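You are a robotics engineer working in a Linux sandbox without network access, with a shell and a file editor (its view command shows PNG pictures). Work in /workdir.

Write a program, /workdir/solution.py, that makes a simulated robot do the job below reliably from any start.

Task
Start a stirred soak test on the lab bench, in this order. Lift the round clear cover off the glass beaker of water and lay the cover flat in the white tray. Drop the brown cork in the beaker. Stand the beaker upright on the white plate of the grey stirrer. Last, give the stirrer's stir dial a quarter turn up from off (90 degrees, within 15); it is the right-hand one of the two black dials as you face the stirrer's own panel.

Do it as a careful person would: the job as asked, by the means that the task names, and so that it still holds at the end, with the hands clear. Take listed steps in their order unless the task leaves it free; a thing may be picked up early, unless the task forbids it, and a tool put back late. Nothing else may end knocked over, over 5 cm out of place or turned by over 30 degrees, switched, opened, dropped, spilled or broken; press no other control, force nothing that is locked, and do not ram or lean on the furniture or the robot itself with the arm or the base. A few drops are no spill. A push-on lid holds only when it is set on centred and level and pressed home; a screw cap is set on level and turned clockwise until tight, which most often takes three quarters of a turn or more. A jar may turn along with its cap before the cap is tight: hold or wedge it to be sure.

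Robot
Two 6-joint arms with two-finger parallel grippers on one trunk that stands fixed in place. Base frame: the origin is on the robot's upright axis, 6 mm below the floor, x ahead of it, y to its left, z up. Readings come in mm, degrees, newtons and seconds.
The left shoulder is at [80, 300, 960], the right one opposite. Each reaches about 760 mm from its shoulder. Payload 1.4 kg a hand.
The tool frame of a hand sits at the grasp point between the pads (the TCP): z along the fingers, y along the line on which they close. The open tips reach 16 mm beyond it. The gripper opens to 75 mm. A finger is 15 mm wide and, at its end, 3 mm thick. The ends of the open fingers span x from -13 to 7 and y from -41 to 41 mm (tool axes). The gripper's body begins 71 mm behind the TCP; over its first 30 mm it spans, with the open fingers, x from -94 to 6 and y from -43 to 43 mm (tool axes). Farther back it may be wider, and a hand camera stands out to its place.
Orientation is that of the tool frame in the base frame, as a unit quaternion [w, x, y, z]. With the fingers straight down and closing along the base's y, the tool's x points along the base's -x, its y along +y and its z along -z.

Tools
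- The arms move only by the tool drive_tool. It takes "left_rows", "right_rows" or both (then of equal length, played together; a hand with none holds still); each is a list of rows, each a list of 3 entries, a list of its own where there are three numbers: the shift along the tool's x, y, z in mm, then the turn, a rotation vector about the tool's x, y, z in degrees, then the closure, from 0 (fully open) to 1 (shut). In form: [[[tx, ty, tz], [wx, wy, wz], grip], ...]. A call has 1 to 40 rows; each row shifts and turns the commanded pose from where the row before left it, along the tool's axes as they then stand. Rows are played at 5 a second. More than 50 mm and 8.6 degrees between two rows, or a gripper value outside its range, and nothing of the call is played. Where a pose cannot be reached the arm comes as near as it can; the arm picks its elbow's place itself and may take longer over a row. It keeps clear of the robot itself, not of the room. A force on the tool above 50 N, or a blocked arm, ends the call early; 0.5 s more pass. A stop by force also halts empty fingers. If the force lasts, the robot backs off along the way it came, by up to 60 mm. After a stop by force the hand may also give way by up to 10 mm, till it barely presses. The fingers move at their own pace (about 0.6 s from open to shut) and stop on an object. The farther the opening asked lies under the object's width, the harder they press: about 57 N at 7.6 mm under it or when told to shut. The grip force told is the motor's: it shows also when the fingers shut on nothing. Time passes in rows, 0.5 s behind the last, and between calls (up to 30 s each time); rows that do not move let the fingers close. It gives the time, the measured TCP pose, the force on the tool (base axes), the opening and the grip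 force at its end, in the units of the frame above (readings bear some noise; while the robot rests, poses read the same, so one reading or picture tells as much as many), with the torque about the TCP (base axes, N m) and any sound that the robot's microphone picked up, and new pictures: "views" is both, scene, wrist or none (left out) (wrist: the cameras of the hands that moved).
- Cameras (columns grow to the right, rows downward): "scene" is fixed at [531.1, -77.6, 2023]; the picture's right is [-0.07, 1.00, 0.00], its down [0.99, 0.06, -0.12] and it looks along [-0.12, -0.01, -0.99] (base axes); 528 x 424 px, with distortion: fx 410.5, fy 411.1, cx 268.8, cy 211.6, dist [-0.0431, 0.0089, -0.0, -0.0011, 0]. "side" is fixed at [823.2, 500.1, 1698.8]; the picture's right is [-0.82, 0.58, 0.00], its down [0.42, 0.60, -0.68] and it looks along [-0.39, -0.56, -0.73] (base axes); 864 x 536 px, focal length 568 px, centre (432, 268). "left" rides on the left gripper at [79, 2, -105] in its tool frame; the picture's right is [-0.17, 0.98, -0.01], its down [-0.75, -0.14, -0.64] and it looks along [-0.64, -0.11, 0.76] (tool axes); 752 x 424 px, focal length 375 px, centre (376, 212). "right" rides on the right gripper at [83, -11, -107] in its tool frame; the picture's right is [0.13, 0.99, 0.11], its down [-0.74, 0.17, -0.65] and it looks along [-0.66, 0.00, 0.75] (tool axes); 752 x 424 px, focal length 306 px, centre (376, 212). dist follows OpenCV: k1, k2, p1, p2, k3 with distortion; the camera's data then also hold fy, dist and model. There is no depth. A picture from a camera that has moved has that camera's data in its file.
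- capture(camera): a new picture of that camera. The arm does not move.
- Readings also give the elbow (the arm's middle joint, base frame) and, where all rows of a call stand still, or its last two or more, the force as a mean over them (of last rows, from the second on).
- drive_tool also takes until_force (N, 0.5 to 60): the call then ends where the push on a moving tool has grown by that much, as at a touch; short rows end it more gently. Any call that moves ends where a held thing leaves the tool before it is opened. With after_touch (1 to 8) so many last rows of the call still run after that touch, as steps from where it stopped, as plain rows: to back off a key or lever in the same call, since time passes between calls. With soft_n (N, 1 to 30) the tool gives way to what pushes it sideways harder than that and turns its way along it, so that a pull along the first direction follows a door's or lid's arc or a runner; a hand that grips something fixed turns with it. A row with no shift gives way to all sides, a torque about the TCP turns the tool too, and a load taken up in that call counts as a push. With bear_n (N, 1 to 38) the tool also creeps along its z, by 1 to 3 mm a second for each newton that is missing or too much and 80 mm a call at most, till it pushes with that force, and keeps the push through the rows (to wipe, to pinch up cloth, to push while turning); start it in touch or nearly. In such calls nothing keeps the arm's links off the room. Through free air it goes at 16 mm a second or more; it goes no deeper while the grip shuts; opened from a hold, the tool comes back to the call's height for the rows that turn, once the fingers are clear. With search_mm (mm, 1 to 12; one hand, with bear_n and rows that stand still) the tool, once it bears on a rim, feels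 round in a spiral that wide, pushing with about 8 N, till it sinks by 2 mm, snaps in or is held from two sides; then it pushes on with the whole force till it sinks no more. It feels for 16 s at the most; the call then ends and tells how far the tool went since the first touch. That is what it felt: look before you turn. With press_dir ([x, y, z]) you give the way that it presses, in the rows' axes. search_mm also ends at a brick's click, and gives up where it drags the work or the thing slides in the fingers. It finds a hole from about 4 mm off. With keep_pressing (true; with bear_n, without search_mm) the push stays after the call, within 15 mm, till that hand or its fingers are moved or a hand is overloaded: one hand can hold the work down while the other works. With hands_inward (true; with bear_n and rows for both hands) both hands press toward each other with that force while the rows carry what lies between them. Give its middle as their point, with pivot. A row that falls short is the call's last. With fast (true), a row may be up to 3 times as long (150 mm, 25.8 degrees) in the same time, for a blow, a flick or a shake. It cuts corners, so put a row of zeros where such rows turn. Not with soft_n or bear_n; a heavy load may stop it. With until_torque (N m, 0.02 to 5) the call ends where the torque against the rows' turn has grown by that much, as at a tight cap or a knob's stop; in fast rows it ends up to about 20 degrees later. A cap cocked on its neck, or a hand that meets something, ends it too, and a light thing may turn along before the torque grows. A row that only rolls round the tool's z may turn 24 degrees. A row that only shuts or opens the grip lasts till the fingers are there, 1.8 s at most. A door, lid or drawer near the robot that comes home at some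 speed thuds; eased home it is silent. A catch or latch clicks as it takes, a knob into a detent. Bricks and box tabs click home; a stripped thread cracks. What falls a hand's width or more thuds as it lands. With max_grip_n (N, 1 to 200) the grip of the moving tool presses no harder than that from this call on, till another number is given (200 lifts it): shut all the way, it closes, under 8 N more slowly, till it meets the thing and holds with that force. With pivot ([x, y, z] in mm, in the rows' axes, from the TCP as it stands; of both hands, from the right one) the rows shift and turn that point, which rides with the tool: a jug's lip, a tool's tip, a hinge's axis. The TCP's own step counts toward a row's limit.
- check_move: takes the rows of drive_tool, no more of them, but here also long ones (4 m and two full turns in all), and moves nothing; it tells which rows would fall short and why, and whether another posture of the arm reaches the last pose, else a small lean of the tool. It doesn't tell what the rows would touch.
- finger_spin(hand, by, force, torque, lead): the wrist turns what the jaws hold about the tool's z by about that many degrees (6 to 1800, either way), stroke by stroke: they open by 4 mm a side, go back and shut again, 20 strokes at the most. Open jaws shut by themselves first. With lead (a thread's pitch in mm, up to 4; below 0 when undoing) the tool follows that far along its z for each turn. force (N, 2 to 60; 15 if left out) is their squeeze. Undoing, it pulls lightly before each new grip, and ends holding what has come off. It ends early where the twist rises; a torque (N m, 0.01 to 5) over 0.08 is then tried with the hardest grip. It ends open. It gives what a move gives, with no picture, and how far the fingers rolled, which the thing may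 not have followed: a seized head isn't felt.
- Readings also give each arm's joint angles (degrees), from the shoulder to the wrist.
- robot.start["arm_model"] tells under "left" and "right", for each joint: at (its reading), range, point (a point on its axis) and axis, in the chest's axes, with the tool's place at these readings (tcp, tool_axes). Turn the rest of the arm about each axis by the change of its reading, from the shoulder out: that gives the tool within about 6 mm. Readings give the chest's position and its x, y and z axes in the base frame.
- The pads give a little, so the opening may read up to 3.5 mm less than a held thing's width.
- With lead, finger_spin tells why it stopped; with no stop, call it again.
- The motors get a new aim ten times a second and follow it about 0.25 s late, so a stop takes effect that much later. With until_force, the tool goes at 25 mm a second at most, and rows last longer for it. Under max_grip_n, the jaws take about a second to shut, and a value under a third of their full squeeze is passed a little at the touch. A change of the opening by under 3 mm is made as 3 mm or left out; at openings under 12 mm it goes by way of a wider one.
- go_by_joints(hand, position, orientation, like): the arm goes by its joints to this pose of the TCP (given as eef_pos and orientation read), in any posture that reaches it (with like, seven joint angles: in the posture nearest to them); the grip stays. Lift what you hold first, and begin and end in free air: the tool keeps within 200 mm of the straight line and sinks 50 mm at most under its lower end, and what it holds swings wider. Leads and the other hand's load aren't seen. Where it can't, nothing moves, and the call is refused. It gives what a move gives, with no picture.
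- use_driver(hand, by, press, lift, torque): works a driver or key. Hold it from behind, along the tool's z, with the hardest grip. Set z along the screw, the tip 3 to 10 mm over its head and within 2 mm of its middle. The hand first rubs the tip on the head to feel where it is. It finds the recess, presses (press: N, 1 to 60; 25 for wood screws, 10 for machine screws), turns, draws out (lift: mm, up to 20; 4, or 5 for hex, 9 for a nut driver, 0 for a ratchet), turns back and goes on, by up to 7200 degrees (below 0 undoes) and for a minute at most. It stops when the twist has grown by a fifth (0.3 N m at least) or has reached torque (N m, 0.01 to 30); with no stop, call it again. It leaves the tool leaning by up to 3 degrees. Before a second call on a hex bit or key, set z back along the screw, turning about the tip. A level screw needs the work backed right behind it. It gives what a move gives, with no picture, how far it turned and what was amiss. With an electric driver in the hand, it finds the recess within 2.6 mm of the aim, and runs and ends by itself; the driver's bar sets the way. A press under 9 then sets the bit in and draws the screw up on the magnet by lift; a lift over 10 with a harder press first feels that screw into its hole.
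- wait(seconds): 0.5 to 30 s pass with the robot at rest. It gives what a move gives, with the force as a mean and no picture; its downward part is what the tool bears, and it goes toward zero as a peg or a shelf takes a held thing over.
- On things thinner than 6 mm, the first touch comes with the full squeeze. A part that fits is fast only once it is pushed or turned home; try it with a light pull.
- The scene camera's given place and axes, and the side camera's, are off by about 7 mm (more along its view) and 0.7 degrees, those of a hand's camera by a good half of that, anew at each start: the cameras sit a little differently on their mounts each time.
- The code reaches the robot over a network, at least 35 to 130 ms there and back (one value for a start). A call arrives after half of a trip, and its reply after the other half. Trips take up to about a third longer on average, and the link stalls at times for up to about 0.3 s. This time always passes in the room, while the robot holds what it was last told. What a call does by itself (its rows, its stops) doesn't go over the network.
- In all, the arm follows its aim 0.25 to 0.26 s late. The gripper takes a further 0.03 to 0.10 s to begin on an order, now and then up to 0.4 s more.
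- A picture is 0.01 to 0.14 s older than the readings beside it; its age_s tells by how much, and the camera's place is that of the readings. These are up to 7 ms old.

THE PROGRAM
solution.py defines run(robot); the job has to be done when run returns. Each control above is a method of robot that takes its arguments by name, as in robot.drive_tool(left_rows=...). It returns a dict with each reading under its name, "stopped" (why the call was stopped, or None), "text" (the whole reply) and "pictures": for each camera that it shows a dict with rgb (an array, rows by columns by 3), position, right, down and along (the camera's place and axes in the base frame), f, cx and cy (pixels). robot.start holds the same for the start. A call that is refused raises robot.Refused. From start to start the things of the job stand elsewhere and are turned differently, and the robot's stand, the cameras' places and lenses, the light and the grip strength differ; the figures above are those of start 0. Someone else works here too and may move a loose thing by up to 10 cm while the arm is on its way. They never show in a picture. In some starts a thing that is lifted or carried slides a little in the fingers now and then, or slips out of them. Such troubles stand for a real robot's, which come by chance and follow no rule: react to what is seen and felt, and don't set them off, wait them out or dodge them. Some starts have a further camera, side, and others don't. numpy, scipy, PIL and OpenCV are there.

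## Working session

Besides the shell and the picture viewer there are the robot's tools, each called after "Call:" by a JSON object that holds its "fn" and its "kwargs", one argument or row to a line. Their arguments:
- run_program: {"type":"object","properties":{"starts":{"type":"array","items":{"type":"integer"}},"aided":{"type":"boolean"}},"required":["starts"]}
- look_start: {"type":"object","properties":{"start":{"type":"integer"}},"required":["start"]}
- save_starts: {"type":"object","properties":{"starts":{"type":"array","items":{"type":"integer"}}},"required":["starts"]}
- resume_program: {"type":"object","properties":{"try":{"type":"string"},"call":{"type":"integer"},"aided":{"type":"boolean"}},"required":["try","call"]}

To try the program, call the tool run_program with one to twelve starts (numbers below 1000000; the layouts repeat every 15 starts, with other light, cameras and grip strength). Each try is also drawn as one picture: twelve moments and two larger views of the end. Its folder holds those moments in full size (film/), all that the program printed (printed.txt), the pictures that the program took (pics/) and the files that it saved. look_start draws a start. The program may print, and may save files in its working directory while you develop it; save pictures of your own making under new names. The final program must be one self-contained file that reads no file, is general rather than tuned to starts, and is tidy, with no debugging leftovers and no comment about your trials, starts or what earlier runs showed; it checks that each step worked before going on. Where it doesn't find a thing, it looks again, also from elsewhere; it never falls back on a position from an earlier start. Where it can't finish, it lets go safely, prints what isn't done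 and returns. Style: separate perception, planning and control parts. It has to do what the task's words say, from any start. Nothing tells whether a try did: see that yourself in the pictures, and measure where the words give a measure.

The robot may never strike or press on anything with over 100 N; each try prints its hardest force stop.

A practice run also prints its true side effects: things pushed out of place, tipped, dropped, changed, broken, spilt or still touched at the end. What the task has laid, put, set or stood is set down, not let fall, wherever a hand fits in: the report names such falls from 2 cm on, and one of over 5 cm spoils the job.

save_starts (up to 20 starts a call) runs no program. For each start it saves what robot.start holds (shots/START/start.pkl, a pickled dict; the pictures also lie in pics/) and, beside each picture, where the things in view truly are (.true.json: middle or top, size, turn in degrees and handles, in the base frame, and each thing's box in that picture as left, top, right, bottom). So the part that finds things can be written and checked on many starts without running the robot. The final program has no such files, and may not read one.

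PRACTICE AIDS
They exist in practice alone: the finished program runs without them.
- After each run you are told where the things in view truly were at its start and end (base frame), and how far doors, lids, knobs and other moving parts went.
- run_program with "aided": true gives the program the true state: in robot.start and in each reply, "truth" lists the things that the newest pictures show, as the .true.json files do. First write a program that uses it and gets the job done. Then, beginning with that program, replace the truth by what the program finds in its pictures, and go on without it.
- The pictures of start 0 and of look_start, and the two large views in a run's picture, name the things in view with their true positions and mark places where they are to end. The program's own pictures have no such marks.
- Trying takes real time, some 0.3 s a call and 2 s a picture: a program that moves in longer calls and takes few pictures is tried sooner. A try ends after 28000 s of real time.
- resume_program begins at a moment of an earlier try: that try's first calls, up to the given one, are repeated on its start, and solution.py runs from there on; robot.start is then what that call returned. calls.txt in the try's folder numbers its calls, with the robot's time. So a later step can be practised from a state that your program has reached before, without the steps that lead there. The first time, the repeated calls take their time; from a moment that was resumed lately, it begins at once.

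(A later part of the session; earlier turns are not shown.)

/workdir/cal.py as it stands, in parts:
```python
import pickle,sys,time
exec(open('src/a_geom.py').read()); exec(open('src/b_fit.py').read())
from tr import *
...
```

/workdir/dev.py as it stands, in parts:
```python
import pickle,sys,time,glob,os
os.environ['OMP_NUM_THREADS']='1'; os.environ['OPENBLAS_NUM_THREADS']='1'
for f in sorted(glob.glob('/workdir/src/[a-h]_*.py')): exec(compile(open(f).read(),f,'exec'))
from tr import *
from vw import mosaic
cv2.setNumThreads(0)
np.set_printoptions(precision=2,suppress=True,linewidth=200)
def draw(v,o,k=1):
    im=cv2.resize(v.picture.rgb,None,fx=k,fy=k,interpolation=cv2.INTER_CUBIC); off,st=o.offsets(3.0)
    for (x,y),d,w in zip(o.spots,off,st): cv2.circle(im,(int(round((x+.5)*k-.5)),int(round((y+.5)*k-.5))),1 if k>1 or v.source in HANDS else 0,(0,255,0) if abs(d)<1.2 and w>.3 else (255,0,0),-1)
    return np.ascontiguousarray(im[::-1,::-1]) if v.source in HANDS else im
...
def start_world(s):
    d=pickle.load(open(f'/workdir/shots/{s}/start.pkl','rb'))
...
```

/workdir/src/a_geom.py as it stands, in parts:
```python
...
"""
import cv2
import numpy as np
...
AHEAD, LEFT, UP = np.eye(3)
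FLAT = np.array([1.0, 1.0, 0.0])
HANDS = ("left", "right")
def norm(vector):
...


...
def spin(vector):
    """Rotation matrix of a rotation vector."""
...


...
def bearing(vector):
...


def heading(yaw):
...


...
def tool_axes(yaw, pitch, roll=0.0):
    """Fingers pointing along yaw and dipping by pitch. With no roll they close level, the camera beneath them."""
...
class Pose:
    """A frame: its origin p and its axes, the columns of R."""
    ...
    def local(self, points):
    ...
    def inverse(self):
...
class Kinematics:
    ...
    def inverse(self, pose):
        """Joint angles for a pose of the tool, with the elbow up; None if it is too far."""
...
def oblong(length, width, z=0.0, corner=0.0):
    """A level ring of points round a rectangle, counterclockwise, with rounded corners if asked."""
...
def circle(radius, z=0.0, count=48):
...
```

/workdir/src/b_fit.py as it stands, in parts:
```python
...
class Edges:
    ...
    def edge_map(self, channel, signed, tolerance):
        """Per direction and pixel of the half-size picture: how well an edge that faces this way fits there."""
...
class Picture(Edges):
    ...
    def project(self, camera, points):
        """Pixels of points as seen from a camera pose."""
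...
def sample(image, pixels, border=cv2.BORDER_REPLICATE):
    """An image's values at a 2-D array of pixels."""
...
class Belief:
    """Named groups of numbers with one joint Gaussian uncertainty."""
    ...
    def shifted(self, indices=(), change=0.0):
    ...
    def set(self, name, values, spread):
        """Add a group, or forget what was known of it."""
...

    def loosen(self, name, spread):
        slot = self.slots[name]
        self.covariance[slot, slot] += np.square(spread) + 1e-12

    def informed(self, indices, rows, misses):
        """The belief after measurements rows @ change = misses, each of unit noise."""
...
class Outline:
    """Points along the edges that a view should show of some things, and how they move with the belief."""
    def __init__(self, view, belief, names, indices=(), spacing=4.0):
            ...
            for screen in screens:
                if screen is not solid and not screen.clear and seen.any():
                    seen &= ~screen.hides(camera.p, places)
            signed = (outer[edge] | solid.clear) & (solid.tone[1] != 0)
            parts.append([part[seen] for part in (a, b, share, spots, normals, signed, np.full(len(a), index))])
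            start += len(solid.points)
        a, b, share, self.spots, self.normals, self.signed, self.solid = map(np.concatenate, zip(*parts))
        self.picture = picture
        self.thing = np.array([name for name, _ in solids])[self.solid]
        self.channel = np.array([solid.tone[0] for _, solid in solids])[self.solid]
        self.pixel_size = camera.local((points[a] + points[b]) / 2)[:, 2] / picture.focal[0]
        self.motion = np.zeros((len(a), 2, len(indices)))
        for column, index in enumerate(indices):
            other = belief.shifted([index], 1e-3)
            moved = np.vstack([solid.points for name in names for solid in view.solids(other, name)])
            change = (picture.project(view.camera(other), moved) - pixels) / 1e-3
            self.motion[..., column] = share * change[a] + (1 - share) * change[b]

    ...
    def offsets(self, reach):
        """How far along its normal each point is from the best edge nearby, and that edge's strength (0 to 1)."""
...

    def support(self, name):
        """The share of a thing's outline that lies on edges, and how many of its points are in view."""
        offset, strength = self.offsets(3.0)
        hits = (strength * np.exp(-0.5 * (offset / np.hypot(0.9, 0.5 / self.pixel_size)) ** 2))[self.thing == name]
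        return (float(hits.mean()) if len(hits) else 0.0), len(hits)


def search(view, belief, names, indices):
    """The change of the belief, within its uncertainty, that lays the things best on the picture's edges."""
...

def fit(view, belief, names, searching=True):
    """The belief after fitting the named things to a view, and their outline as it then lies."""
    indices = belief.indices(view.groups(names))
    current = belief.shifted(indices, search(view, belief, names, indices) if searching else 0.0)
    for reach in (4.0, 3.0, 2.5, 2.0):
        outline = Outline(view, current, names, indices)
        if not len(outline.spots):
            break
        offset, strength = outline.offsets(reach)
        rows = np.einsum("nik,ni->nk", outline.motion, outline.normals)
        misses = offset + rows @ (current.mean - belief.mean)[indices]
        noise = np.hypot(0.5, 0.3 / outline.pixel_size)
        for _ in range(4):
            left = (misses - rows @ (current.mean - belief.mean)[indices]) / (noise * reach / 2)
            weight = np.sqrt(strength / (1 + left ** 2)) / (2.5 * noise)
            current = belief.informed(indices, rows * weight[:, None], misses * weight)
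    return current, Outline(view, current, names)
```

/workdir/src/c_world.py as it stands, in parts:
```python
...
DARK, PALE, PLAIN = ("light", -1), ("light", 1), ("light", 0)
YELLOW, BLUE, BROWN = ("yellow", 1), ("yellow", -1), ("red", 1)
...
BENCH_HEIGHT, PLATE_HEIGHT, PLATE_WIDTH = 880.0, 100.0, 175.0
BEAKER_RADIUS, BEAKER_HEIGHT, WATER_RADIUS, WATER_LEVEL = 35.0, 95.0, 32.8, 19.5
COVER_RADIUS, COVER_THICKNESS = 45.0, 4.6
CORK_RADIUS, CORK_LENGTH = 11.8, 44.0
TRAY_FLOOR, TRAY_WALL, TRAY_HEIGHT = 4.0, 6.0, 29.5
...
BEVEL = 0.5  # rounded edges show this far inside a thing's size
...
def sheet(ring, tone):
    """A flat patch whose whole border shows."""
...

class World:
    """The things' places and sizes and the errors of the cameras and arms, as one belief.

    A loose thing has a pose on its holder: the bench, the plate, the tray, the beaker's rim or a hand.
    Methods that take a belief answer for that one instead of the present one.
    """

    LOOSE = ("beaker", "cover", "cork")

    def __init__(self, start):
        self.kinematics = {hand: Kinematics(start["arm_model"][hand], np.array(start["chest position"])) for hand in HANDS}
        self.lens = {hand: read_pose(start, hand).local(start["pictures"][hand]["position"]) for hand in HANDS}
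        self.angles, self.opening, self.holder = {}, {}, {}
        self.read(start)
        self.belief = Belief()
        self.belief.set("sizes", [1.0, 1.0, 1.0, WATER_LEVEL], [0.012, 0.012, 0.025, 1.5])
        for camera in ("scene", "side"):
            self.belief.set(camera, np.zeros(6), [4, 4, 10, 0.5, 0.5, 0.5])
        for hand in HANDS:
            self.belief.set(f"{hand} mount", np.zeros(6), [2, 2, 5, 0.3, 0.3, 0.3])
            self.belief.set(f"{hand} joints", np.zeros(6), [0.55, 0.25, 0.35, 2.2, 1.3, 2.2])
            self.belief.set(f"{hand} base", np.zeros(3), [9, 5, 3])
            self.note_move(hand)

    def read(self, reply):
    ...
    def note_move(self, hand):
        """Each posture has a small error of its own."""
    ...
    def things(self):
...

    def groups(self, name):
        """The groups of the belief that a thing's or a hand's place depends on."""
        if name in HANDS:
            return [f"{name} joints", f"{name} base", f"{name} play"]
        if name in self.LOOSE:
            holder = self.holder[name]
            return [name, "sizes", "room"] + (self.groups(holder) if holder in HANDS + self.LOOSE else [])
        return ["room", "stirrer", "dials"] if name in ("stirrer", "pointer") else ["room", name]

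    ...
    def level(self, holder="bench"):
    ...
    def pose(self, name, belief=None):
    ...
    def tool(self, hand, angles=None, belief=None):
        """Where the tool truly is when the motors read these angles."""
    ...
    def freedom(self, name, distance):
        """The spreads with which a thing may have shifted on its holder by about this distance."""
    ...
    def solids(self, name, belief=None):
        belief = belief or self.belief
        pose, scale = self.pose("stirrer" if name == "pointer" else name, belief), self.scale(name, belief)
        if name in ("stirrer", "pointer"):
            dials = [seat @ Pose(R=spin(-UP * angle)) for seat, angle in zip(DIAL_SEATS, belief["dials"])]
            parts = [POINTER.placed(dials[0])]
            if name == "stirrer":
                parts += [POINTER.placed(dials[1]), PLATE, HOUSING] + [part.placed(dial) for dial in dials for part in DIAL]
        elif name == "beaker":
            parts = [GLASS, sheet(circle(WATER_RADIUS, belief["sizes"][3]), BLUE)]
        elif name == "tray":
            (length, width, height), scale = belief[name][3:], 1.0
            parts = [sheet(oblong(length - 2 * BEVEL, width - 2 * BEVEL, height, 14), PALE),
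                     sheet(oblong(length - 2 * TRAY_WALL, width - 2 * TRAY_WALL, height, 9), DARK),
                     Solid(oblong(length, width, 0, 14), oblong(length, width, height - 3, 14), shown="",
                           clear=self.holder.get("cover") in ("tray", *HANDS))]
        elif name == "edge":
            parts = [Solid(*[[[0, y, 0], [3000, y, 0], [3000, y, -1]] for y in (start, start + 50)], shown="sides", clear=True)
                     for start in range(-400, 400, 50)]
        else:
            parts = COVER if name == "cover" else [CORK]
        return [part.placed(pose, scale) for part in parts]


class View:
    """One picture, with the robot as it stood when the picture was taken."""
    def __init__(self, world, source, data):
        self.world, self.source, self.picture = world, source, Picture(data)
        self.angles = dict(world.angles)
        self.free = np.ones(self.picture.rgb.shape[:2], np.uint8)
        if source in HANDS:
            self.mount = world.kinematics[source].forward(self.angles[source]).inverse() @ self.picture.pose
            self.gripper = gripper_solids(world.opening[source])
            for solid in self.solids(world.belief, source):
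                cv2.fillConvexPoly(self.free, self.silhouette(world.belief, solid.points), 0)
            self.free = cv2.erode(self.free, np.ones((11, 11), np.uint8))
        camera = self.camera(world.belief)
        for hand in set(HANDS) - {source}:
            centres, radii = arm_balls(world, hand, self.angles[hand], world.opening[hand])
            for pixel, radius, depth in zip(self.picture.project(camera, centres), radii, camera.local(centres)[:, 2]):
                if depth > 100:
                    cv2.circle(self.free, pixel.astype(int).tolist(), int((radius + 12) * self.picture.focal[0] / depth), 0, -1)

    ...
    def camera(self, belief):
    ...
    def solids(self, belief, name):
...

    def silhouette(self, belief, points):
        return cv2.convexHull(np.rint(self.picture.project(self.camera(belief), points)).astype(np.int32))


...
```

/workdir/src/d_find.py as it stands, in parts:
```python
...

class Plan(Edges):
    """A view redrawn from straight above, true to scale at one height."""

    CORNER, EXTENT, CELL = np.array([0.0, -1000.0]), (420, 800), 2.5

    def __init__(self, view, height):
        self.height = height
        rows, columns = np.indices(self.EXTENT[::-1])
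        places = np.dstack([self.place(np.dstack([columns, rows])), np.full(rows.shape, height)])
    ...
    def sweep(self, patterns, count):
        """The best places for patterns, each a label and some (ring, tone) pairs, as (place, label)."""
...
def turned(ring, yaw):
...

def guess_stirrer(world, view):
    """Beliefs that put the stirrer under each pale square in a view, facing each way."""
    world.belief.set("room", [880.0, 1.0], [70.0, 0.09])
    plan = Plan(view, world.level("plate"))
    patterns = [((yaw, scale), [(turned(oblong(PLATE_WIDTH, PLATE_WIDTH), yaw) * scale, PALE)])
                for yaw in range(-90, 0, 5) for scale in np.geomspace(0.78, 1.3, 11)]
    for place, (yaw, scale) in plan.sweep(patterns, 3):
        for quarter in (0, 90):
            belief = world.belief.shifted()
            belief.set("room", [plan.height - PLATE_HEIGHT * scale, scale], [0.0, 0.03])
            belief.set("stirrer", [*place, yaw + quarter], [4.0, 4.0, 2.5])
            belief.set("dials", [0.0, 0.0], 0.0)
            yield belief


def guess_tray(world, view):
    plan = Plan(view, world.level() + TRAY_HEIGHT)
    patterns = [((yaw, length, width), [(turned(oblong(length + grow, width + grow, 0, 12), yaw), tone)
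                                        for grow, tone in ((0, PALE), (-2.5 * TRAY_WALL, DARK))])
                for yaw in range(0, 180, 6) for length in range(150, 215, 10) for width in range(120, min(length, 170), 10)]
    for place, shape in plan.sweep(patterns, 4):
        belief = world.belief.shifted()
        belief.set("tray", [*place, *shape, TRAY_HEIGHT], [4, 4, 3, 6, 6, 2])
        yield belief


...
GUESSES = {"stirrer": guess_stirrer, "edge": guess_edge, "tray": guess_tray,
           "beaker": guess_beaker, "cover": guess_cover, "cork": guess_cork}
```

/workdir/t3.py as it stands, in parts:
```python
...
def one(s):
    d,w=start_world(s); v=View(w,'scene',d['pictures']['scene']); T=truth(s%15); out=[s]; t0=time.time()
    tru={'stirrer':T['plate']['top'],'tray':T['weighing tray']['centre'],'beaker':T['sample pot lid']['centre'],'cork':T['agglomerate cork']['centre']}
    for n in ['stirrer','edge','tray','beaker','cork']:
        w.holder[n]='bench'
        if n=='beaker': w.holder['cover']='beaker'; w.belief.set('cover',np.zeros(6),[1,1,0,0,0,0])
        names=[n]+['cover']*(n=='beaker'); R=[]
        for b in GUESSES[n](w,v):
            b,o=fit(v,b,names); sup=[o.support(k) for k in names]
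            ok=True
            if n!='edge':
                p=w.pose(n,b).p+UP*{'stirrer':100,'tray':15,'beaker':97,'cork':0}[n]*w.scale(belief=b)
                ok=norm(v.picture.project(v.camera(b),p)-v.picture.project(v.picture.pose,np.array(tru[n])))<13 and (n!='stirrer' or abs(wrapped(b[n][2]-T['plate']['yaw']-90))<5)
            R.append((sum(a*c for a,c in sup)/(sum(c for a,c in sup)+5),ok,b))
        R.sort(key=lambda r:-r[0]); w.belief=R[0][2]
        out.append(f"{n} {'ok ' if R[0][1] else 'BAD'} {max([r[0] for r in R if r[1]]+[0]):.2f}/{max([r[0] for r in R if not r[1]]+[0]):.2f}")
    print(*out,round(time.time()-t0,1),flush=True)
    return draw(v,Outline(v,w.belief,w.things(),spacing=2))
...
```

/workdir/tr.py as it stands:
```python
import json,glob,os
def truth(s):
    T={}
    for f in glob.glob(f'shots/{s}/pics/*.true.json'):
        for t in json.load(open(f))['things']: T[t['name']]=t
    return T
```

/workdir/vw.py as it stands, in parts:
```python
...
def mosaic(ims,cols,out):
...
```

View /workdir/v/a.png

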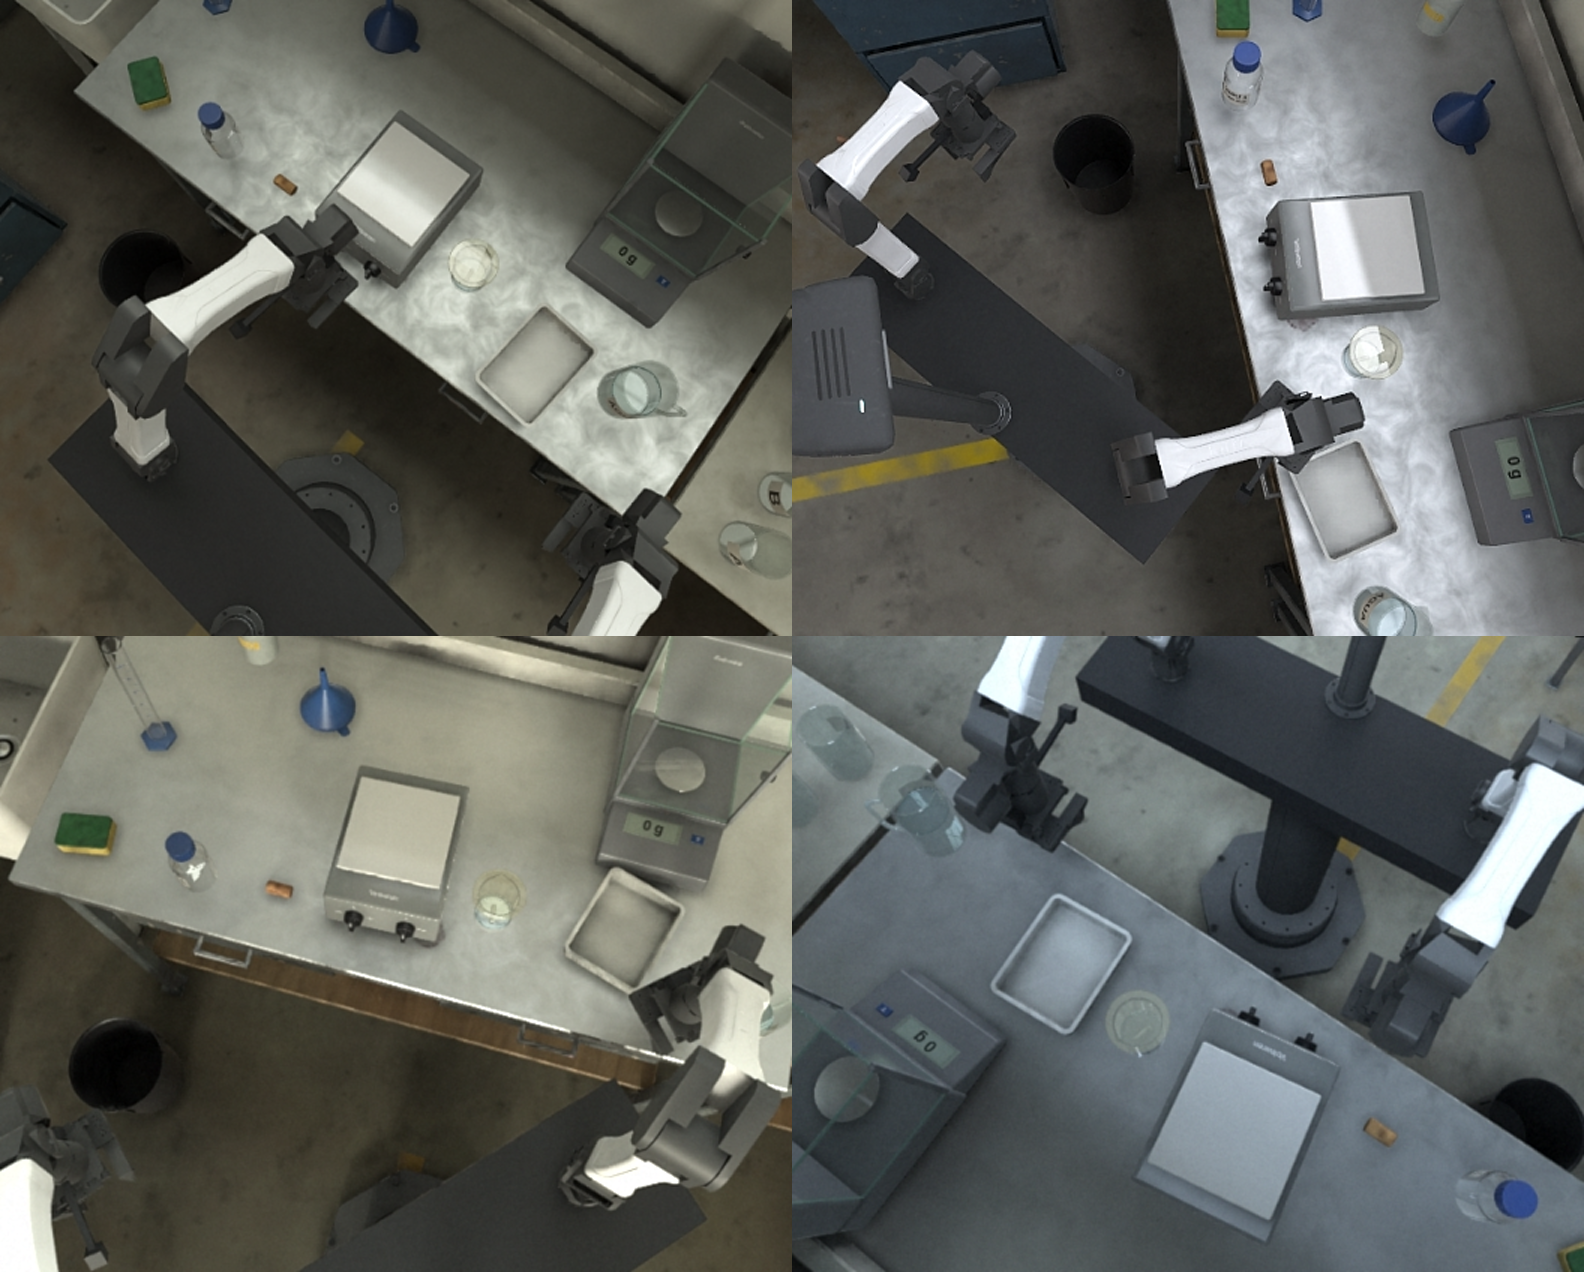

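```bash
cd /workdir && python3 - <<'E'
p='src/c_world.py'; s=open(p).read()
s=s.replace("sheet(oblong(length - 2 * BEVEL, width - 2 * BEVEL, height, 14), PALE)","sheet(oblong(length - 2 * BEVEL, width - 2 * BEVEL, height, 14), PLAIN)")
s=s.replace('''        self.belief = Belief()
''','''        self.belief = Belief()
        self.belief.set("room", [0.0, 1.0], self.UNKNOWN["room"])
        self.belief.set("dials", [0.0, 0.0], 0.0)
''')
s=s.replace('''    LOOSE = ("beaker", "cover", "cork")
''','''    LOOSE = ("beaker", "cover", "cork")
    UNKNOWN = {"room": [15, 0.08], "stirrer": [99, 99, 30], "edge": [99, 0, 30], "tray": [99, 99, 30, 20, 20, 2],
               "beaker": [99, 99, 0, 0, 0, 0], "cover": [99, 99, 0, 0, 0, 0], "cork": [99, 99, 0.4, 0, 0, 40]}
''').replace('"edge": [99, 0, 30]','"edge": [99, 99, 30]')
s=s.replace('''    def groups(self, name):
        """The groups of the belief that a thing's''','''    def stack(self, name):
        """A thing and the cover on it."""
        return [name] + ["cover"] * (name == self.holder.get("cover") == "beaker")

    def groups(self, name):
        """The groups of the belief that a thing's''')
s=s.replace('''    def silhouette(self, belief, points):
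        return cv2.convexHull(np.rint(self.picture.project(self.camera(belief), points)).astype(np.int32))
''','''    def silhouette(self, belief, name, margin=0):
        """The pixels that a thing covers, with a margin round it."""
        mask = np.zeros(self.picture.rgb.shape[:2], np.uint8)
        for solid in self.solids(belief, name):
            corners = np.rint(self.picture.project(self.camera(belief), solid.points)).astype(np.int32)
            cv2.fillConvexPoly(mask, cv2.convexHull(corners), 1)
        return cv2.dilate(mask, np.ones((2 * margin + 1,) * 2, np.uint8)) > 0
''')
s=s.replace('''            for solid in self.solids(world.belief, source):
                cv2.fillConvexPoly(self.free, self.silhouette(world.belief, solid.points), 0)
            self.free = cv2.erode(self.free, np.ones((11, 11), np.uint8))
''','''            self.free[self.silhouette(world.belief, source, 5)] = 0
''')
open(p,'w').write(s)

p='src/d_find.py'; s=open(p).read()
s=s.replace('class Plan(Edges)','class TopView(Edges)').replace('Plan(','TopView(').replace('plan','top').replace('half-size top,','half-size view,')
a=s.index('def guess_stirrer'); b=s.index('def guess_tray')
s=s[:a]+'''def guess_stirrer(world, view):
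    """Beliefs that put the stirrer under each pale square in a view, facing each way."""
    height = BENCH_HEIGHT + PLATE_HEIGHT
    eye = view.camera(world.belief).p
    patterns = [((yaw, seeming), [(turned(oblong(PLATE_WIDTH, PLATE_WIDTH), yaw) * seeming, PALE)])
                for yaw in range(-90, 0, 5) for seeming in np.geomspace(0.78, 1.3, 11)]
    for place, (yaw, seeming) in TopView(view, height).sweep(patterns, 3):
        nearer = eye[2] / (eye[2] + (seeming - 1) * height)  # a larger stirrer stands on a higher bench
        for quarter in (0, 90):
            belief = world.belief.shifted()
            belief.set("room", [0.0, seeming * nearer], [0.0, 0.015])
            belief.set("stirrer", [*(eye[:2] + nearer * (place - eye[:2])), yaw + quarter], [5.0, 5.0, 2.5])
            yield belief


'''+s[b:]
s=s.replace("((0, PALE), (-2.5 * TRAY_WALL, DARK))","((0, PLAIN), (-2.5 * TRAY_WALL, DARK))")
s=s.rstrip()+'''


class Eyes:
    """Takes pictures and keeps the world's belief in step with them."""

    SURE, FAINT = 0.5, 0.25  # shares of a thing's outline that lie on edges

    def __init__(self, robot, world):
        self.robot, self.world = robot, world
        self.fixed = [camera for camera in ("scene", "side") if camera in robot.start["pictures"]]

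    def view(self, source):
        return View(self.world, source, self.robot.capture(camera=source)["pictures"][source])

    def rate(self, view, belief, name, searching=True):
        """How well a thing can be made to fit a view, and the belief in which it does."""
        belief, outline = fit(view, belief, self.world.stack(name), searching)
        return outline.support() * self.colour_match(view, belief, name), belief

    @staticmethod
    def colour_match(view, belief, name):
        """From 0 to 1: whether the cork is browner than its surroundings, and the tray not much darker."""
        if name not in ("cork", "tray"):
            return 1.0
        channel, least, enough = ("red", 0.0, 0.1) if name == "cork" else ("light", -0.5, -0.2)
        inside = view.silhouette(belief, name) & (view.free > 0)
        around = view.silhouette(belief, name, 12) & (view.free > 0) & ~inside
        if not (inside.any() and around.any()):
            return 0.0
        plane = view.picture.channels[channel]
        step = np.median(plane[inside]) - np.median(plane[around] if name == "cork" else plane)
        return float(np.interp(step, [least, enough], [0, 1]))

    def find(self, view, name, near=None):
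        """Look all over a view for a thing on its holder: the best rating, and the belief that goes with it."""
        world = self.world
        guesses = [guess for guess in GUESSES[name](world, view)
                   if near is None or norm(FLAT * (world.pose(name, guess).p - near)) < 160]
        if not guesses:
            return 0.0, world.belief
        _, best = max((self.rate(view, guess, name) for guess in guesses), key=lambda rated: rated[0])
        belief = world.belief.shifted()
        for group in [name] + ["room"] * (name == "stirrer"):
            belief.set(group, best[group], world.UNKNOWN[group])
        belief, outline = fit(view, belief, world.stack(name), start=best)
        return outline.support() * self.colour_match(view, belief, name), belief
'''
open(p,'w').write(s)
E
```

```text
(no output)
```

```bash
cd /workdir && python3 - <<'E'
p='src/b_fit.py'; s=open(p).read()
s=s.replace('''def fit(view, belief, names, searching=True):
    """The belief after fitting the named things to a view, and their outline as it then lies."""
    indices = belief.indices(view.groups(names))
    current = belief.shifted(indices, search(view, belief, names, indices) if searching else 0.0)
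''','''def fit(view, names, belief, guess):
    """The belief after fitting the named things to a view, searching from a guess, and their outline as it then lies."""
    indices = belief.indices(view.groups(names))
    current = guess.shifted(indices, search(view, guess, names, indices))
''')
s=s.replace('''    def support(self, name):
        """The share of a thing's outline that lies on edges, and how many of its points are in view."""
        offset, strength = self.offsets(3.0)
        hits = (strength * np.exp(-0.5 * (offset / np.hypot(0.9, 0.5 / self.pixel_size)) ** 2))[self.thing == name]
        return (float(hits.mean()) if len(hits) else 0.0), len(hits)
''','''    def support(self):
        """The share of the outline that lies on edges; less where little of it is in view."""
        offset, strength = self.offsets(3.0)
        hits = strength * np.exp(-0.5 * (offset / np.hypot(0.9, 0.5 / self.pixel_size)) ** 2)
        return float(hits.sum() / (len(hits) + 5))
''')
s=s.replace('''        self.thing = np.array([name for name, _ in solids])[self.solid]
''','')
s=s.replace('''    def loosen(self, name, spread):
        slot = self.slots[name]
        self.covariance[slot, slot] += np.square(spread) + 1e-12
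''','''    def loosen(self, name, spread):
        slot = self.slots[name]
        self.covariance[slot, slot] += np.square(spread) + 1e-12
        return self
''')
open(p,'w').write(s)
p='src/c_world.py'; s=open(p).read()
a=s.index('    UNKNOWN = {'); b=s.index('\n    def __init__(self, start)')
s=s[:a]+s[b:]
s=s.replace('self.UNKNOWN["room"]','SPREADS["room"][1]')
s=s.replace('''class World:''','''# For the groups of the belief: how far off a guess from a picture may be, and how little is known without one.
SPREADS = {"room": ([0, 0.015], [15, 0.08]),
           "stirrer": ([5, 5, 2.5], [99, 99, 30]),
           "edge": ([2, 2, 0.5], [99, 99, 30]),
           "tray": ([4, 4, 3, 6, 6, 0], [99, 99, 30, 20, 20, 2]),
           "beaker": ([5, 5, 0, 0, 0, 0], [99, 99, 0, 0, 0, 0]),
           "cover": ([5, 5, 0, 0, 0, 0], [99, 99, 0, 0, 0, 0]),
           "cork": ([5, 5, 0, 0, 0, 12], [99, 99, 0.4, 0, 0, 40])}


class World:''')
open(p,'w').write(s)
E
cat > src/d_find.py <<'E'
# ======================================================================================================
# Perception: finding things anew, and keeping track of them
# ======================================================================================================

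class TopView(Edges):
    """A view redrawn from straight above, true to scale at one height."""

    CORNER, EXTENT, CELL = np.array([-100.0, -1000.0]), (460, 800), 2.5

    def __init__(self, view, height):
        rows, columns = np.indices(self.EXTENT[::-1])
        self.places = np.dstack([self.place(np.dstack([columns, rows])), np.full(rows.shape, height)])
        camera = view.camera(view.world.belief)
        self.pixels = view.picture.project(camera, self.places)
        super().__init__(sample(view.picture.rgb, self.pixels))
        self.free = sample(view.free, self.pixels, cv2.BORDER_CONSTANT) * (camera.local(self.places)[..., 2] > 50)

    @classmethod
    def place(cls, cells):
        return cls.CORNER + cls.CELL * np.asarray(cells)

    @classmethod
    def cells(cls, places):
        return (places[..., :2] - cls.CORNER) / cls.CELL

    def ring_scores(self, ring, tone):
        """How well a convex ring fits round each place of the half-size view, for each quarter of the ring."""
        layers = self.edge_map(tone[0], tone[1] != 0, 3)
        corners = np.vstack([ring, ring[:1]])[:, :2] / (2 * self.CELL)
        lengths = np.r_[0, np.cumsum(np.linalg.norm(np.diff(corners, axis=0), axis=1))]
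        marks = (np.arange(32) + 0.5) * lengths[-1] / 32
        spots = np.column_stack([np.interp(marks, lengths, column) for column in corners.T])
        normals = np.diff(corners, axis=0)[np.searchsorted(lengths, marks) - 1] @ [[0, 1], [-1, 0]] * (tone[1] or 1)
        scores = np.zeros((4, *layers.shape[1:]), np.float32)
        for index, (spot, normal) in enumerate(zip(np.rint(spots).astype(int), normals)):
            layer = layers[round(bearing(normal) * len(layers) / 360) % len(layers)]
            scores[index // 8] += np.roll(layer, -spot[::-1], (0, 1))
        return scores / 8

    def sweep(self, patterns, count):
        """The best places for patterns, each a label and some (ring, tone) pairs, as (place, label)."""
        best = np.zeros((self.EXTENT[1] // 2, self.EXTENT[0] // 2), np.float32)
        choice = np.zeros(best.shape, int)
        for index, (_, rings) in enumerate(patterns):
            quarters = sum(self.ring_scores(ring, tone) for ring, tone in rings) / len(rings)
            score = (quarters.mean(0) + 0.5 * quarters.min(0)) * self.free[::2, ::2]
            choice[score > best] = index
            best = np.maximum(best, score)
        found = []
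        for _ in range(count):
            column, row = cv2.minMaxLoc(best)[3]
            found.append((self.place([2 * column + 0.5, 2 * row + 0.5]), patterns[choice[row, column]][0]))
            cv2.circle(best, (column, row), 4, 0, -1)
        return found


def turned(ring, yaw):
    return ring @ spin(UP * yaw).T


def guess_stirrer(world, view):
    """The stirrer may be under each pale square, facing either way."""
    height, eye = BENCH_HEIGHT + PLATE_HEIGHT, view.camera(world.belief).p
    patterns = [((yaw, seeming), [(turned(oblong(PLATE_WIDTH, PLATE_WIDTH), yaw) * seeming, PALE)])
                for yaw in range(-90, 0, 5) for seeming in np.geomspace(0.78, 1.3, 11)]
    for place, (yaw, seeming) in TopView(view, height).sweep(patterns, 3):
        nearer = eye[2] / (eye[2] + (seeming - 1) * height)  # a larger stirrer stands on a higher bench
        for quarter in (0, 90):
            yield {"room": [0.0, seeming * nearer], "stirrer": [*(eye[:2] + nearer * (place - eye[:2])), yaw + quarter]}


def guess_edge(world, view):
    """The bench's front edge is the first long straight line before the stirrer."""
    top, stirrer = TopView(view, world.level()), world.pose("stirrer")
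    layers = top.edge_map("light", False, 2)
    gaps, spans = np.arange(160.0, 450.0, 2.5), np.arange(-450.0, 450.0, 10.0)
    yaws = bearing(stirrer.R[:, 0]) + np.arange(-35, 35, 0.5)
    scores = np.zeros((len(yaws), len(gaps)))
    for row, yaw in enumerate(yaws):
        cells = top.cells(stirrer.p - gaps[:, None, None] * heading(yaw) + spans[:, None] * heading(yaw + 90))
        seen = sample(top.free, cells, cv2.BORDER_CONSTANT)
        layer = layers[round(yaw * len(layers) / 360) % len(layers)]
        scores[row] = np.sum(sample(layer, cells / 2 - 0.25) * seen, 1) / (seen.sum(1) + 15)
    row = np.argmax(scores.max(1))
    gap = gaps[np.argmax(scores[row] > 0.65 * scores.max())] + 2
    yield {"edge": [*(stirrer.p - gap * heading(yaws[row]))[:2], yaws[row]]}


def guess_tray(world, view):
    """The tray may be where an oblong rim has a shaded wall inside it."""
    height = TRAY_HEIGHT * world.scale()
    sizes = [world.belief["tray"][3:5]] if "tray" in world.belief else [
        (length, width) for length in range(150, 215, 10) for width in range(120, min(length, 170), 10)]
    patterns = [((yaw, length, width), [(turned(oblong(length + grow, width + grow, 0, 12), yaw), tone)
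                                        for grow, tone in ((0, PLAIN), (-2.5 * TRAY_WALL, DARK))])
                for yaw in range(0, 180, 6) for length, width in sizes]
    for place, shape in TopView(view, world.level() + height).sweep(patterns, 4):
        yield {"tray": [*place, *shape, height]}


def guess_round(world, view, name, height, radius, tones):
    """A round thing may be where a level circle shows at this height over its holder."""
    scale = world.scale(name)
    top = TopView(view, world.level(world.holder[name]) + height * scale)
    for tone in tones:
        for place, _ in top.sweep([(None, [(circle(radius * scale * share), tone)]) for share in (0.96, 1.0, 1.04)], 3):
            yield {name: [*place, 0, 0, 0, 0]}


def guess_beaker(world, view):
    if "cover" in world.stack("beaker"):
        yield from guess_round(world, view, "beaker", BEAKER_HEIGHT, COVER_RADIUS, (YELLOW, PLAIN))
    else:
        yield from guess_round(world, view, "beaker", BEAKER_HEIGHT, BEAKER_RADIUS, (PLAIN,))
    yield from guess_round(world, view, "beaker", WATER_LEVEL, WATER_RADIUS, (BLUE, PLAIN))


def guess_cover(world, view):
    return guess_round(world, view, "cover", COVER_THICKNESS, COVER_RADIUS, (YELLOW, PLAIN))


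def guess_cork(world, view):
    radius, length = CORK_RADIUS * world.scale("cork"), CORK_LENGTH * world.scale("cork")
    patterns = [(yaw, [(turned(oblong(length + 2, 2 * radius + 2), yaw), BROWN)]) for yaw in range(0, 180, 15)]
    for place, yaw in TopView(view, world.level(world.holder["cork"]) + radius).sweep(patterns, 4):
        yield {"cork": [*place, radius, 0, 0, yaw]}


GUESSES = {"stirrer": guess_stirrer, "edge": guess_edge, "tray": guess_tray,
           "beaker": guess_beaker, "cover": guess_cover, "cork": guess_cork}


def colour_match(view, belief, name):
    """From 0 to 1: whether the cork is browner than what is round it, and the tray not much darker."""
    if name not in ("cork", "tray"):
        return 1.0
    channel, least, enough = ("red", 0.0, 0.1) if name == "cork" else ("light", -0.7, -0.4)
    inside = view.silhouette(belief, name) & (view.free > 0)
    around = view.silhouette(belief, name, 12) & (view.free > 0) & ~inside
    if not (inside.any() and around.any()):
        return 0.0
    plane = view.picture.channels[channel]
    return float(np.interp(np.median(plane[inside]) - np.median(plane[around]), [least, enough], [0, 1]))


Sighting = namedtuple("Sighting", "rating belief")


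def sighting(view, name, belief, guess):
    belief, outline = fit(view, view.world.stack(name), belief, guess)
    return Sighting(outline.support() * colour_match(view, belief, name), belief)


def best(sightings):
    return max(sightings, key=lambda seen: seen.rating, default=Sighting(0.0, None))


def scan(view, name, near=None):
    """Sightings of a thing on its holder, all over a view or near a place."""
    world = view.world
    for values in GUESSES[name](world, view):
        guess, belief = world.belief.shifted(), world.belief.shifted()
        for group, numbers in values.items():
            guess.set(group, numbers, SPREADS[group][0])
            belief.set(group, numbers, SPREADS[group][1])
        if near is None or norm(FLAT * (world.pose(name, guess).p - near)) < 160:
            yield sighting(view, name, belief, guess)


class Eyes:
    """Takes pictures and keeps the world's belief in step with them."""

    PLAIN_SIGHT, SURE, FAINT = 0.7, 0.45, 0.25  # ratings

    def __init__(self, robot, world):
        self.robot, self.world = robot, world
        self.fixed = [camera for camera in ("scene", "side") if camera in robot.start["pictures"]]

    def accept(self, seen, least):
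        if seen.rating >= least:
            self.world.belief = seen.belief
        return seen.rating >= least

    def view(self, source):
        """A new picture, lined up by the hand's own fingers and by the stirrer."""
        world = self.world
        view = View(world, source, self.robot.capture(camera=source)["pictures"][source])
        for name in [source] * (source in HANDS) + ["stirrer"] * ("stirrer" in world.holder):
            self.accept(sighting(view, name, world.belief, world.belief), self.SURE)
        return view

    def follow(self, view, name):
        """Fit a thing where it is believed to be, unless it shows much better nearby. Tells whether it was seen."""
        world, belief = self.world, self.world.belief
        stayed = sighting(view, name, belief, belief)
        if self.accept(stayed, self.PLAIN_SIGHT):
            return True
        anywhere, *guesses = (belief.shifted().loosen(name, world.freedom(name, distance)) for distance in (60, 6, 20))
        moved = best(sighting(view, name, anywhere, guess) for guess in guesses)
        if max(stayed.rating, moved.rating) < self.SURE:
            moved = best([moved, *scan(view, name, world.pose(name).p)])
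        return self.accept(moved, max(stayed.rating + 0.1, 0.35)) or self.accept(stayed, self.FAINT)

    def find(self, view, name, holders=("bench",)):
        """Look all over a view for a thing on any of these holders. Tells whether it was seen."""
        world, before, found = self.world, dict(self.world.holder), {}
        for holder in holders:
            world.holder[name] = holder
            found[holder] = best(scan(view, name))
        world.holder[name] = max(found, key=lambda holder: found[holder].rating)
        if self.accept(found[world.holder[name]], 0.35):
            return True
        world.holder = before
        return False


E
sed -i 's/^import cv2$/from collections import namedtuple\n\nimport cv2/' src/a_geom.py
python3 - <<'E'
import pickle
for s in (0,2,3,5,9,11):
    L=pickle.load(open(f'/workdir/runs/004_start{s}/log.pkl','rb')); print(s,[(e['tag'],e['cam']) for e in L])
E
cat src/x2.py
```

```text
0 [('scene', 'scene'), ('over', 'left'), ('over2', 'left'), ('r90', 'left'), ('r-90', 'left'), ('abovep', 'left'), ('aboveb', 'left'), ('nearb', 'left'), ('aboveb2', 'left'), ('side', 'left'), ('d0', 'left'), ('d1', 'left'), ('d2', 'left'), ('d0', 'left'), ('over', 'right'), ('over2', 'right'), ('r90', 'right'), ('r-90', 'right'), ('abovep', 'right'), ('aboveb', 'right'), ('nearb', 'right'), ('aboveb2', 'right'), ('side', 'right'), ('side2', 'right'), ('side', 'right'), ('d0', 'right'), ('d1', 'right'), ('d2', 'right'), ('d0', 'right')]
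2 [('scene', 'scene'), ('over', 'left'), ('over2', 'left'), ('r90', 'left'), ('r-90', 'left'), ('abovep', 'left'), ('aboveb', 'left'), ('nearb', 'left'), ('aboveb2', 'left'), ('side', 'left'), ('d0', 'left'), ('d1', 'left'), ('d2', 'left'), ('d0', 'left'), ('over', 'right')]
3 [('scene', 'scene'), ('over', 'left'), ('over', 'right'), ('over2', 'right'), ('r90', 'right'), ('r-90', 'right'), ('abovep', 'right'), ('aboveb', 'right'), ('nearb', 'right'), ('aboveb2', 'right'), ('side', 'right'), ('side2', 'right'), ('side', 'right'), ('d0', 'right'), ('d1', 'right'), ('d2', 'right'), ('d0', 'right')]
5 [('scene', 'scene'), ('over', 'left'), ('over', 'right'), ('over2', 'right'), ('r90', 'right'), ('r-90', 'right'), ('abovep', 'right'), ('aboveb', 'right'), ('nearb', 'right'), ('aboveb2', 'right'), ('side', 'right'), ('side', 'right'), ('d0', 'right'), ('d1', 'right'), ('d2', 'right'), ('d0', 'right')]
9 [('scene', 'scene'), ('over', 'left'), ('over2', 'left'), ('r90', 'left'), ('r-90', 'left'), ('abovep', 'left'), ('aboveb', 'left'), ('nearb', 'left'), ('aboveb2', 'left'), ('side', 'left'), ('d0', 'left'), ('d1', 'left'), ('d2', 'left'), ('d0', 'left'), ('over', 'right'), ('over2', 'right'), ('r90', 'right'), ('r-90', 'right'), ('abovep', 'right'), ('aboveb', 'right'), ('nearb', 'right'), ('aboveb2', 'right'), ('side', 'right'), ('side2', 'right'), ('side', 'right'), ('d0', 'right'), ('d1', 'right'), ('d2', 'right'), ('d0', 'right')]
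11 [('scene', 'scene'), ('over', 'left'), ('over2', 'left'), ('r90', 'left'), ('r-90', 'left'), ('abovep', 'left'), ('aboveb', 'left'), ('nearb', 'left'), ('aboveb2', 'left'), ('side', 'left'), ('d0', 'left'), ('d1', 'left'), ('d2', 'left'), ('d0', 'left'), ('over', 'right'), ('over2', 'right'), ('r90', 'right'), ('r-90', 'right'), ('abovep', 'right'), ('aboveb', 'right'), ('nearb', 'right'), ('aboveb2', 'right'), ('side', 'right'), ('side2', 'right'), ('side', 'right'), ('d0', 'right'), ('d1', 'right'), ('d2', 'right'), ('d0', 'right')]
import sys
def run(robot):
    out = open('out.txt', 'w'); globals()['print'] = lambda *a: (out.write(' '.join(map(str, a)) + '\n'), out.flush())
    A = dict(left=Arm(robot, 'left'), right=Arm(robot, 'right'))
    T = {t['name']: t for t in robot.start['truth']}
    pickle.dump(robot.start, open('start.pkl', 'wb'))
    B = np.array(T['sample pot lid']['centre']); P = np.array(T['plate']['top']); D = np.array(T['stirrer plate stir dial']['centre']); C = np.array(T['agglomerate cork']['centre'])
    syaw = T['plate']['yaw'] + 90
    for a in A.values():
        d = unit((a.cp - a.K.base) * [1, 1, 0]); az = np.degrees(np.arctan2(d[1], d[0])); b = a.K.base * [1, 1, 0]
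        a.go(b + 230 * d + [0, 0, max(1010, a.cp[2])], lin=True); a.go(b + 260 * d + [0, 0, 1190], tool_axes(az, 50))
        a.home = a.cp, a.cR
    a.snap('scene', 'scene')
    def view(a, X, back, up, pitch, roll, tag, dyaw=0):
        d = unit((X - a.K.base) * [1, 1, 0]); az = np.degrees(np.arctan2(d[1], d[0]))
        p = X - back * d + up * UP
        for t in range(pitch, -5, -3):
            R = tool_axes(az + dyaw, t, roll)
            if a.K.margin(p, R) > 3 and a.K.ik(p, R)[3] > 30:
                a.go(p, R); a.snap(tag); return
    for h, a in A.items():
        view(a, P, 380, 150, 62, 0, 'over')
        if np.linalg.norm((P - a.K.base)[:2]) > 860: 
            a.go(*a.home); continue
        view(a, P, 300, 110, 70, 0, 'over2')
        view(a, P, 300, 130, 45, 90, 'r90', 20)
        view(a, P, 300, 130, 45, -90, 'r-90', -20)
        view(a, P, 130, 130, 45, 0, 'abovep')
        view(a, B, 100, 130, 45, 0, 'aboveb')
        view(a, B, 130, 60, 45, 0, 'nearb')
        view(a, B, 130, 130, 45, 0, 'aboveb2')
        view(a, B, 110, 90, 15, -90, 'side')
        if h == 'right': view(a, B, 190, 30, 0, -90, 'side2'); view(a, B, 110, 90, 15, -90, 'side')
        view(a, D, 110, 150, 50, 0, 'd0')
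        view(a, D, 110, 50, 60, 0, 'd1')
        view(a, D, 110, 60, 25, -90 if h == 'left' else 90, 'd2')
        view(a, D, 110, 150, 50, 0, 'd0')
        a.go(*a.home)
```

```bash
cd /workdir && cat > t4.py <<'E'
from dev import *
import multiprocessing as mp
class Fake:
    def capture(s,camera): return {'pictures':{camera:s.e['pic']}}
def errs(w,T):
    sc=w.scale(); o={}
    o['plate']=w.pose('stirrer').p+UP*100*sc-T['plate']['top']
    for n,k,up in (('tray','weighing tray',15),('cover','sample pot lid',2.3),('cork','agglomerate cork',0)):
        if n in w.holder: o[n]=w.pose(n).p+UP*up-T[k]['centre']-o['plate']
    return ' '.join(f'{k}{np.round(v,1)}' for k,v in o.items())+f" s {sc:.3f}/{T['stirrer plate']['size'][0]/200:.3f} sizes {w.belief['sizes']} tray {w.belief['tray'][3:]-T['weighing tray']['size']}"
def one(s):
    d,w=start_world(s); T=truth(s); r=Fake(); r.start=d; E=Eyes(r,w); out=[]; ims=[]
    L=pickle.load(open(f'runs/004_start{s}/log.pkl','rb'))
    home={h:w.kinematics[h].inverse(Pose(w.kinematics[h].base*FLAT+260*heading(bearing(w.tool(h).p-w.kinematics[h].base))+1190*UP,tool_axes(bearing(w.tool(h).p-w.kinematics[h].base),50))) for h in HANDS}
    w.angles=dict(home)
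    r.e=L[0]; v=E.view('scene'); ok=[]
    for n in ['stirrer','edge','tray','beaker','cork']:
        if n=='beaker': w.holder['cover']='beaker'; w.belief.set('cover',np.zeros(6),[1,1,0,0,0,0])
        ok.append(E.find(v,n))
    out.append(f'{s} {ok} '+errs(w,T))
    for e in L[1:]:
        if e['tag'] not in('over2','aboveb','side2','d1') : continue
        h=e['cam']; w.angles=dict(home); w.angles[h]=w.kinematics[h].inverse(Pose(e['p'],e['R'])); w.note_move(h); r.e=e
        t0=time.time(); v=E.view(h); o=[]
        for n in [h,'stirrer','beaker','tray','cork']:
            N=len(Outline(v,w.belief,w.stack(n)).spots)
            if N<25: continue
            f=E.follow(v,n) if n in('beaker','tray','cork') else ''
            o.append(f'{n} {f} {Outline(v,w.belief,w.stack(n)).support():.2f}')
        out.append(f"   {h} {e['tag']} {time.time()-t0:.1f}s {o}")
        if e['tag'] in('over2','side2') and h=='right': ims.append(draw(v,Outline(v,w.belief,w.things()+[h])))
    out.append('   '+errs(w,T))
    print('\n'.join(out),flush=True); return ims
with mp.Pool(2) as P: ims=sum(P.map(one,(0,2,3,5,9,11)),[])
mosaic(ims[:8],2,'v/a.png')
E
time python3 t4.py
```

```text
2 [True, True, True, True, True] plate[-2.9  3.1 -4.1] tray[-2.2 -1.7 -0.7] cover[-0.2 -0.6 -0.7] cork[ 0.4  0.1 -0.6] s 0.937/0.935 sizes [ 1.    1.    0.99 19.5 ] tray [ 5.9   6.46 -1.19]
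   left over2 1.6s ['left  0.95', 'stirrer  0.85', 'beaker True 0.55', 'tray True 0.78', 'cork True 0.77']
   left aboveb 0.8s ['left  0.90', 'stirrer  0.81', 'beaker True 0.75', 'tray True 0.74']
   left d1 1.7s ['left  0.90', 'stirrer  0.86', 'beaker True 0.62', 'tray True 0.69']
   plate[-5.8  0.8  0. ] tray[-0.8 -1.  -0.4] cover[ 0.6 -0.4 -0.4] cork[-0.8  0.1 -0.5] s 0.934/0.935 sizes [ 1.    1.    0.97 19.69] tray [ 5.35  6.2  -0.23]
0 [True, True, True, True, True] plate[ 5.6 11.5  2.3] tray[ 2.3 -2.  -2.2] cover[ 1.6 -0.1 -1. ] cork[-2.   2.3 -0.7] s 1.062/1.055 sizes [ 1.   1.   1.  19.5] tray [5.81 3.55 0.4 ]
   left over2 1.9s ['left  0.87', 'stirrer  0.78', 'beaker True 0.66', 'tray True 0.60']
   left aboveb 0.3s ['left  0.40']
   left d1 1.7s ['left  0.66', 'stirrer  0.80', 'beaker True 0.59', 'tray True 0.64']
   right over2 0.9s ['right  0.90', 'stirrer  0.86', 'beaker True 0.78']
   right aboveb 0.6s ['right  0.92', 'stirrer  0.91', 'beaker True 0.81']
   right side2 1.2s ['right  0.61', 'stirrer  0.69', 'beaker True 0.69']
   right d1 1.2s ['right  0.75', 'stirrer  0.80', 'beaker True 0.70']
   plate[4.5 0.2 0.1] tray[-0.9 -0.7 -1.6] cover[ 0.3 -0.1 -1.3] cork[-0.   1.2 -0.1] s 1.056/1.055 sizes [ 1.    1.    1.   19.34] tray [ 5.03  4.42 -0.88]
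3 [True, True, True, True, True] plate[ 7.6 -6.6 -4.6] tray[-8.5  3.  -0.9] cover[-2.2  0.3 -0.4] cork[ 1.5  0.2 -0.2] s 1.079/1.075 sizes [ 1.   1.   1.  19.5] tray [-0.78  4.83  0.84]
   right over2 0.9s ['right  0.94', 'stirrer  0.80', 'beaker True 0.73']
   right aboveb 0.6s ['right  0.94', 'stirrer  0.89', 'beaker True 0.77']
   right side2 1.2s ['right  0.65', 'stirrer  0.72', 'beaker True 0.67']
   right d1 1.3s ['right  0.88', 'stirrer  0.77', 'beaker True 0.65']
   plate[ 1.5 -0.9 -1.2] tray[-5.3  1.3 -0.5] cover[-0.6 -0.1 -0.1] cork[-0.6 -0.4  0.2] s 1.075/1.075 sizes [ 1.    1.    1.   20.25] tray [-1.39  4.25  0.84]
9 [True, True, True, True, True] plate[-1.4 -2.9  1.7] tray[-14.6   3.5  -1.5] cover[-0.2 -0.1 -1.5] cork[-1.   3.5 -0.9] s 1.065/1.060 sizes [ 1.    1.    0.99 19.5 ] tray [ 3.5  24.25  0.38]
   left over2 1.9s ['left  0.87', 'stirrer  0.84', 'beaker True 0.72', 'tray True 0.57']
   left aboveb 0.2s ['left  0.82']
   left d1 1.2s ['left  0.80', 'stirrer  0.85', 'beaker True 0.74', 'tray True 0.55']
   right over2 0.9s ['right  0.95', 'stirrer  0.87', 'beaker True 0.72', 'cork True 0.73']
   right aboveb 0.5s ['right  0.92', 'stirrer  0.88', 'beaker True 0.70']
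   right side2 1.2s ['right  0.78', 'stirrer  0.76', 'beaker True 0.66']
   right d1 0.7s ['right  0.83', 'stirrer  0.81', 'beaker True 0.72']
   plate[-0.7 -1.4 -1.3] tray[ 21.  -10.1  -0.4] cover[ 1.   1.3 -1.1] cork[-0.6  0.3  0.1] s 1.054/1.060 sizes [ 1.    1.    0.98 20.05] tray [ 4.83 30.98  0.73]
11 [True, True, True, True, True] plate[-0.4 -1.  -6. ] tray[-13.4   0.9   0.6] cover[-0.6 -0.5 -0.7] cork[-2.  0. -0.] s 0.964/0.960 sizes [ 1.    1.    0.99 19.5 ] tray [ 5.21 18.68  1.4 ]
   left over2 1.7s ['left  0.89', 'stirrer  0.75', 'beaker True 0.51', 'tray True 0.55', 'cork True 0.81']
   left aboveb 0.2s ['left  0.46']
   left d1 1.3s ['left  0.92', 'stirrer  0.76', 'beaker True 0.60', 'tray True 0.70']
   right over2 1.8s ['right  0.94', 'stirrer  0.83', 'beaker True 0.67', 'tray True 0.66']
   right aboveb 1.5s ['right  0.69', 'stirrer  0.83', 'beaker True 0.65', 'tray True 0.74']
   right side2 1.7s ['right  0.58', 'stirrer  0.72', 'beaker True 0.60', 'tray True 0.77']
   right d1 1.9s ['right  0.75', 'stirrer  0.89', 'beaker True 0.64', 'tray True 0.53', 'cork True 0.70']
   plate[ 2.2  0.  -2.5] tray[ 6.5 -0.4  0.8] cover[-0.5  0.2 -0.6] cork[-2.5  1.   0.1] s 0.962/0.960 sizes [ 1.    1.    0.97 20.28] tray [ 5.23 20.    0.15]multiprocessing.pool.RemoteTraceback: 
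"""
Traceback (most recent call last):
  File "/workdir/t4.py", line 20, in one
    out.append(f'{s} {ok} '+errs(w,T))
                            ~~~~^^^^^
  File "/workdir/t4.py", line 10, in errs
    return ' '.join(f'{k}{np.round(v,1)}' for k,v in o.items())+f" s {sc:.3f}/{T['stirrer plate']['size'][0]/200:.3f} sizes {w.belief['sizes']} tray {w.belief['tray'][3:]-T['weighing tray']['size']}"
                                                                               ~^^^^^^^^^^^^^^^^^
KeyError: 'stirrer plate'
"""

The above exception was the direct cause of the following exception:

Traceback (most recent call last):
  File "/workdir/t4.py", line 34, in <module>
    with mp.Pool(2) as P: ims=sum(P.map(one,(0,2,3,5,9,11)),[])
                                  ~~~~~^^^^^^^^^^^^^^^^^^^^
KeyError: 'stirrer plate'

real	0m37.505s
user	1m8.483s
sys	0m0.740s
```

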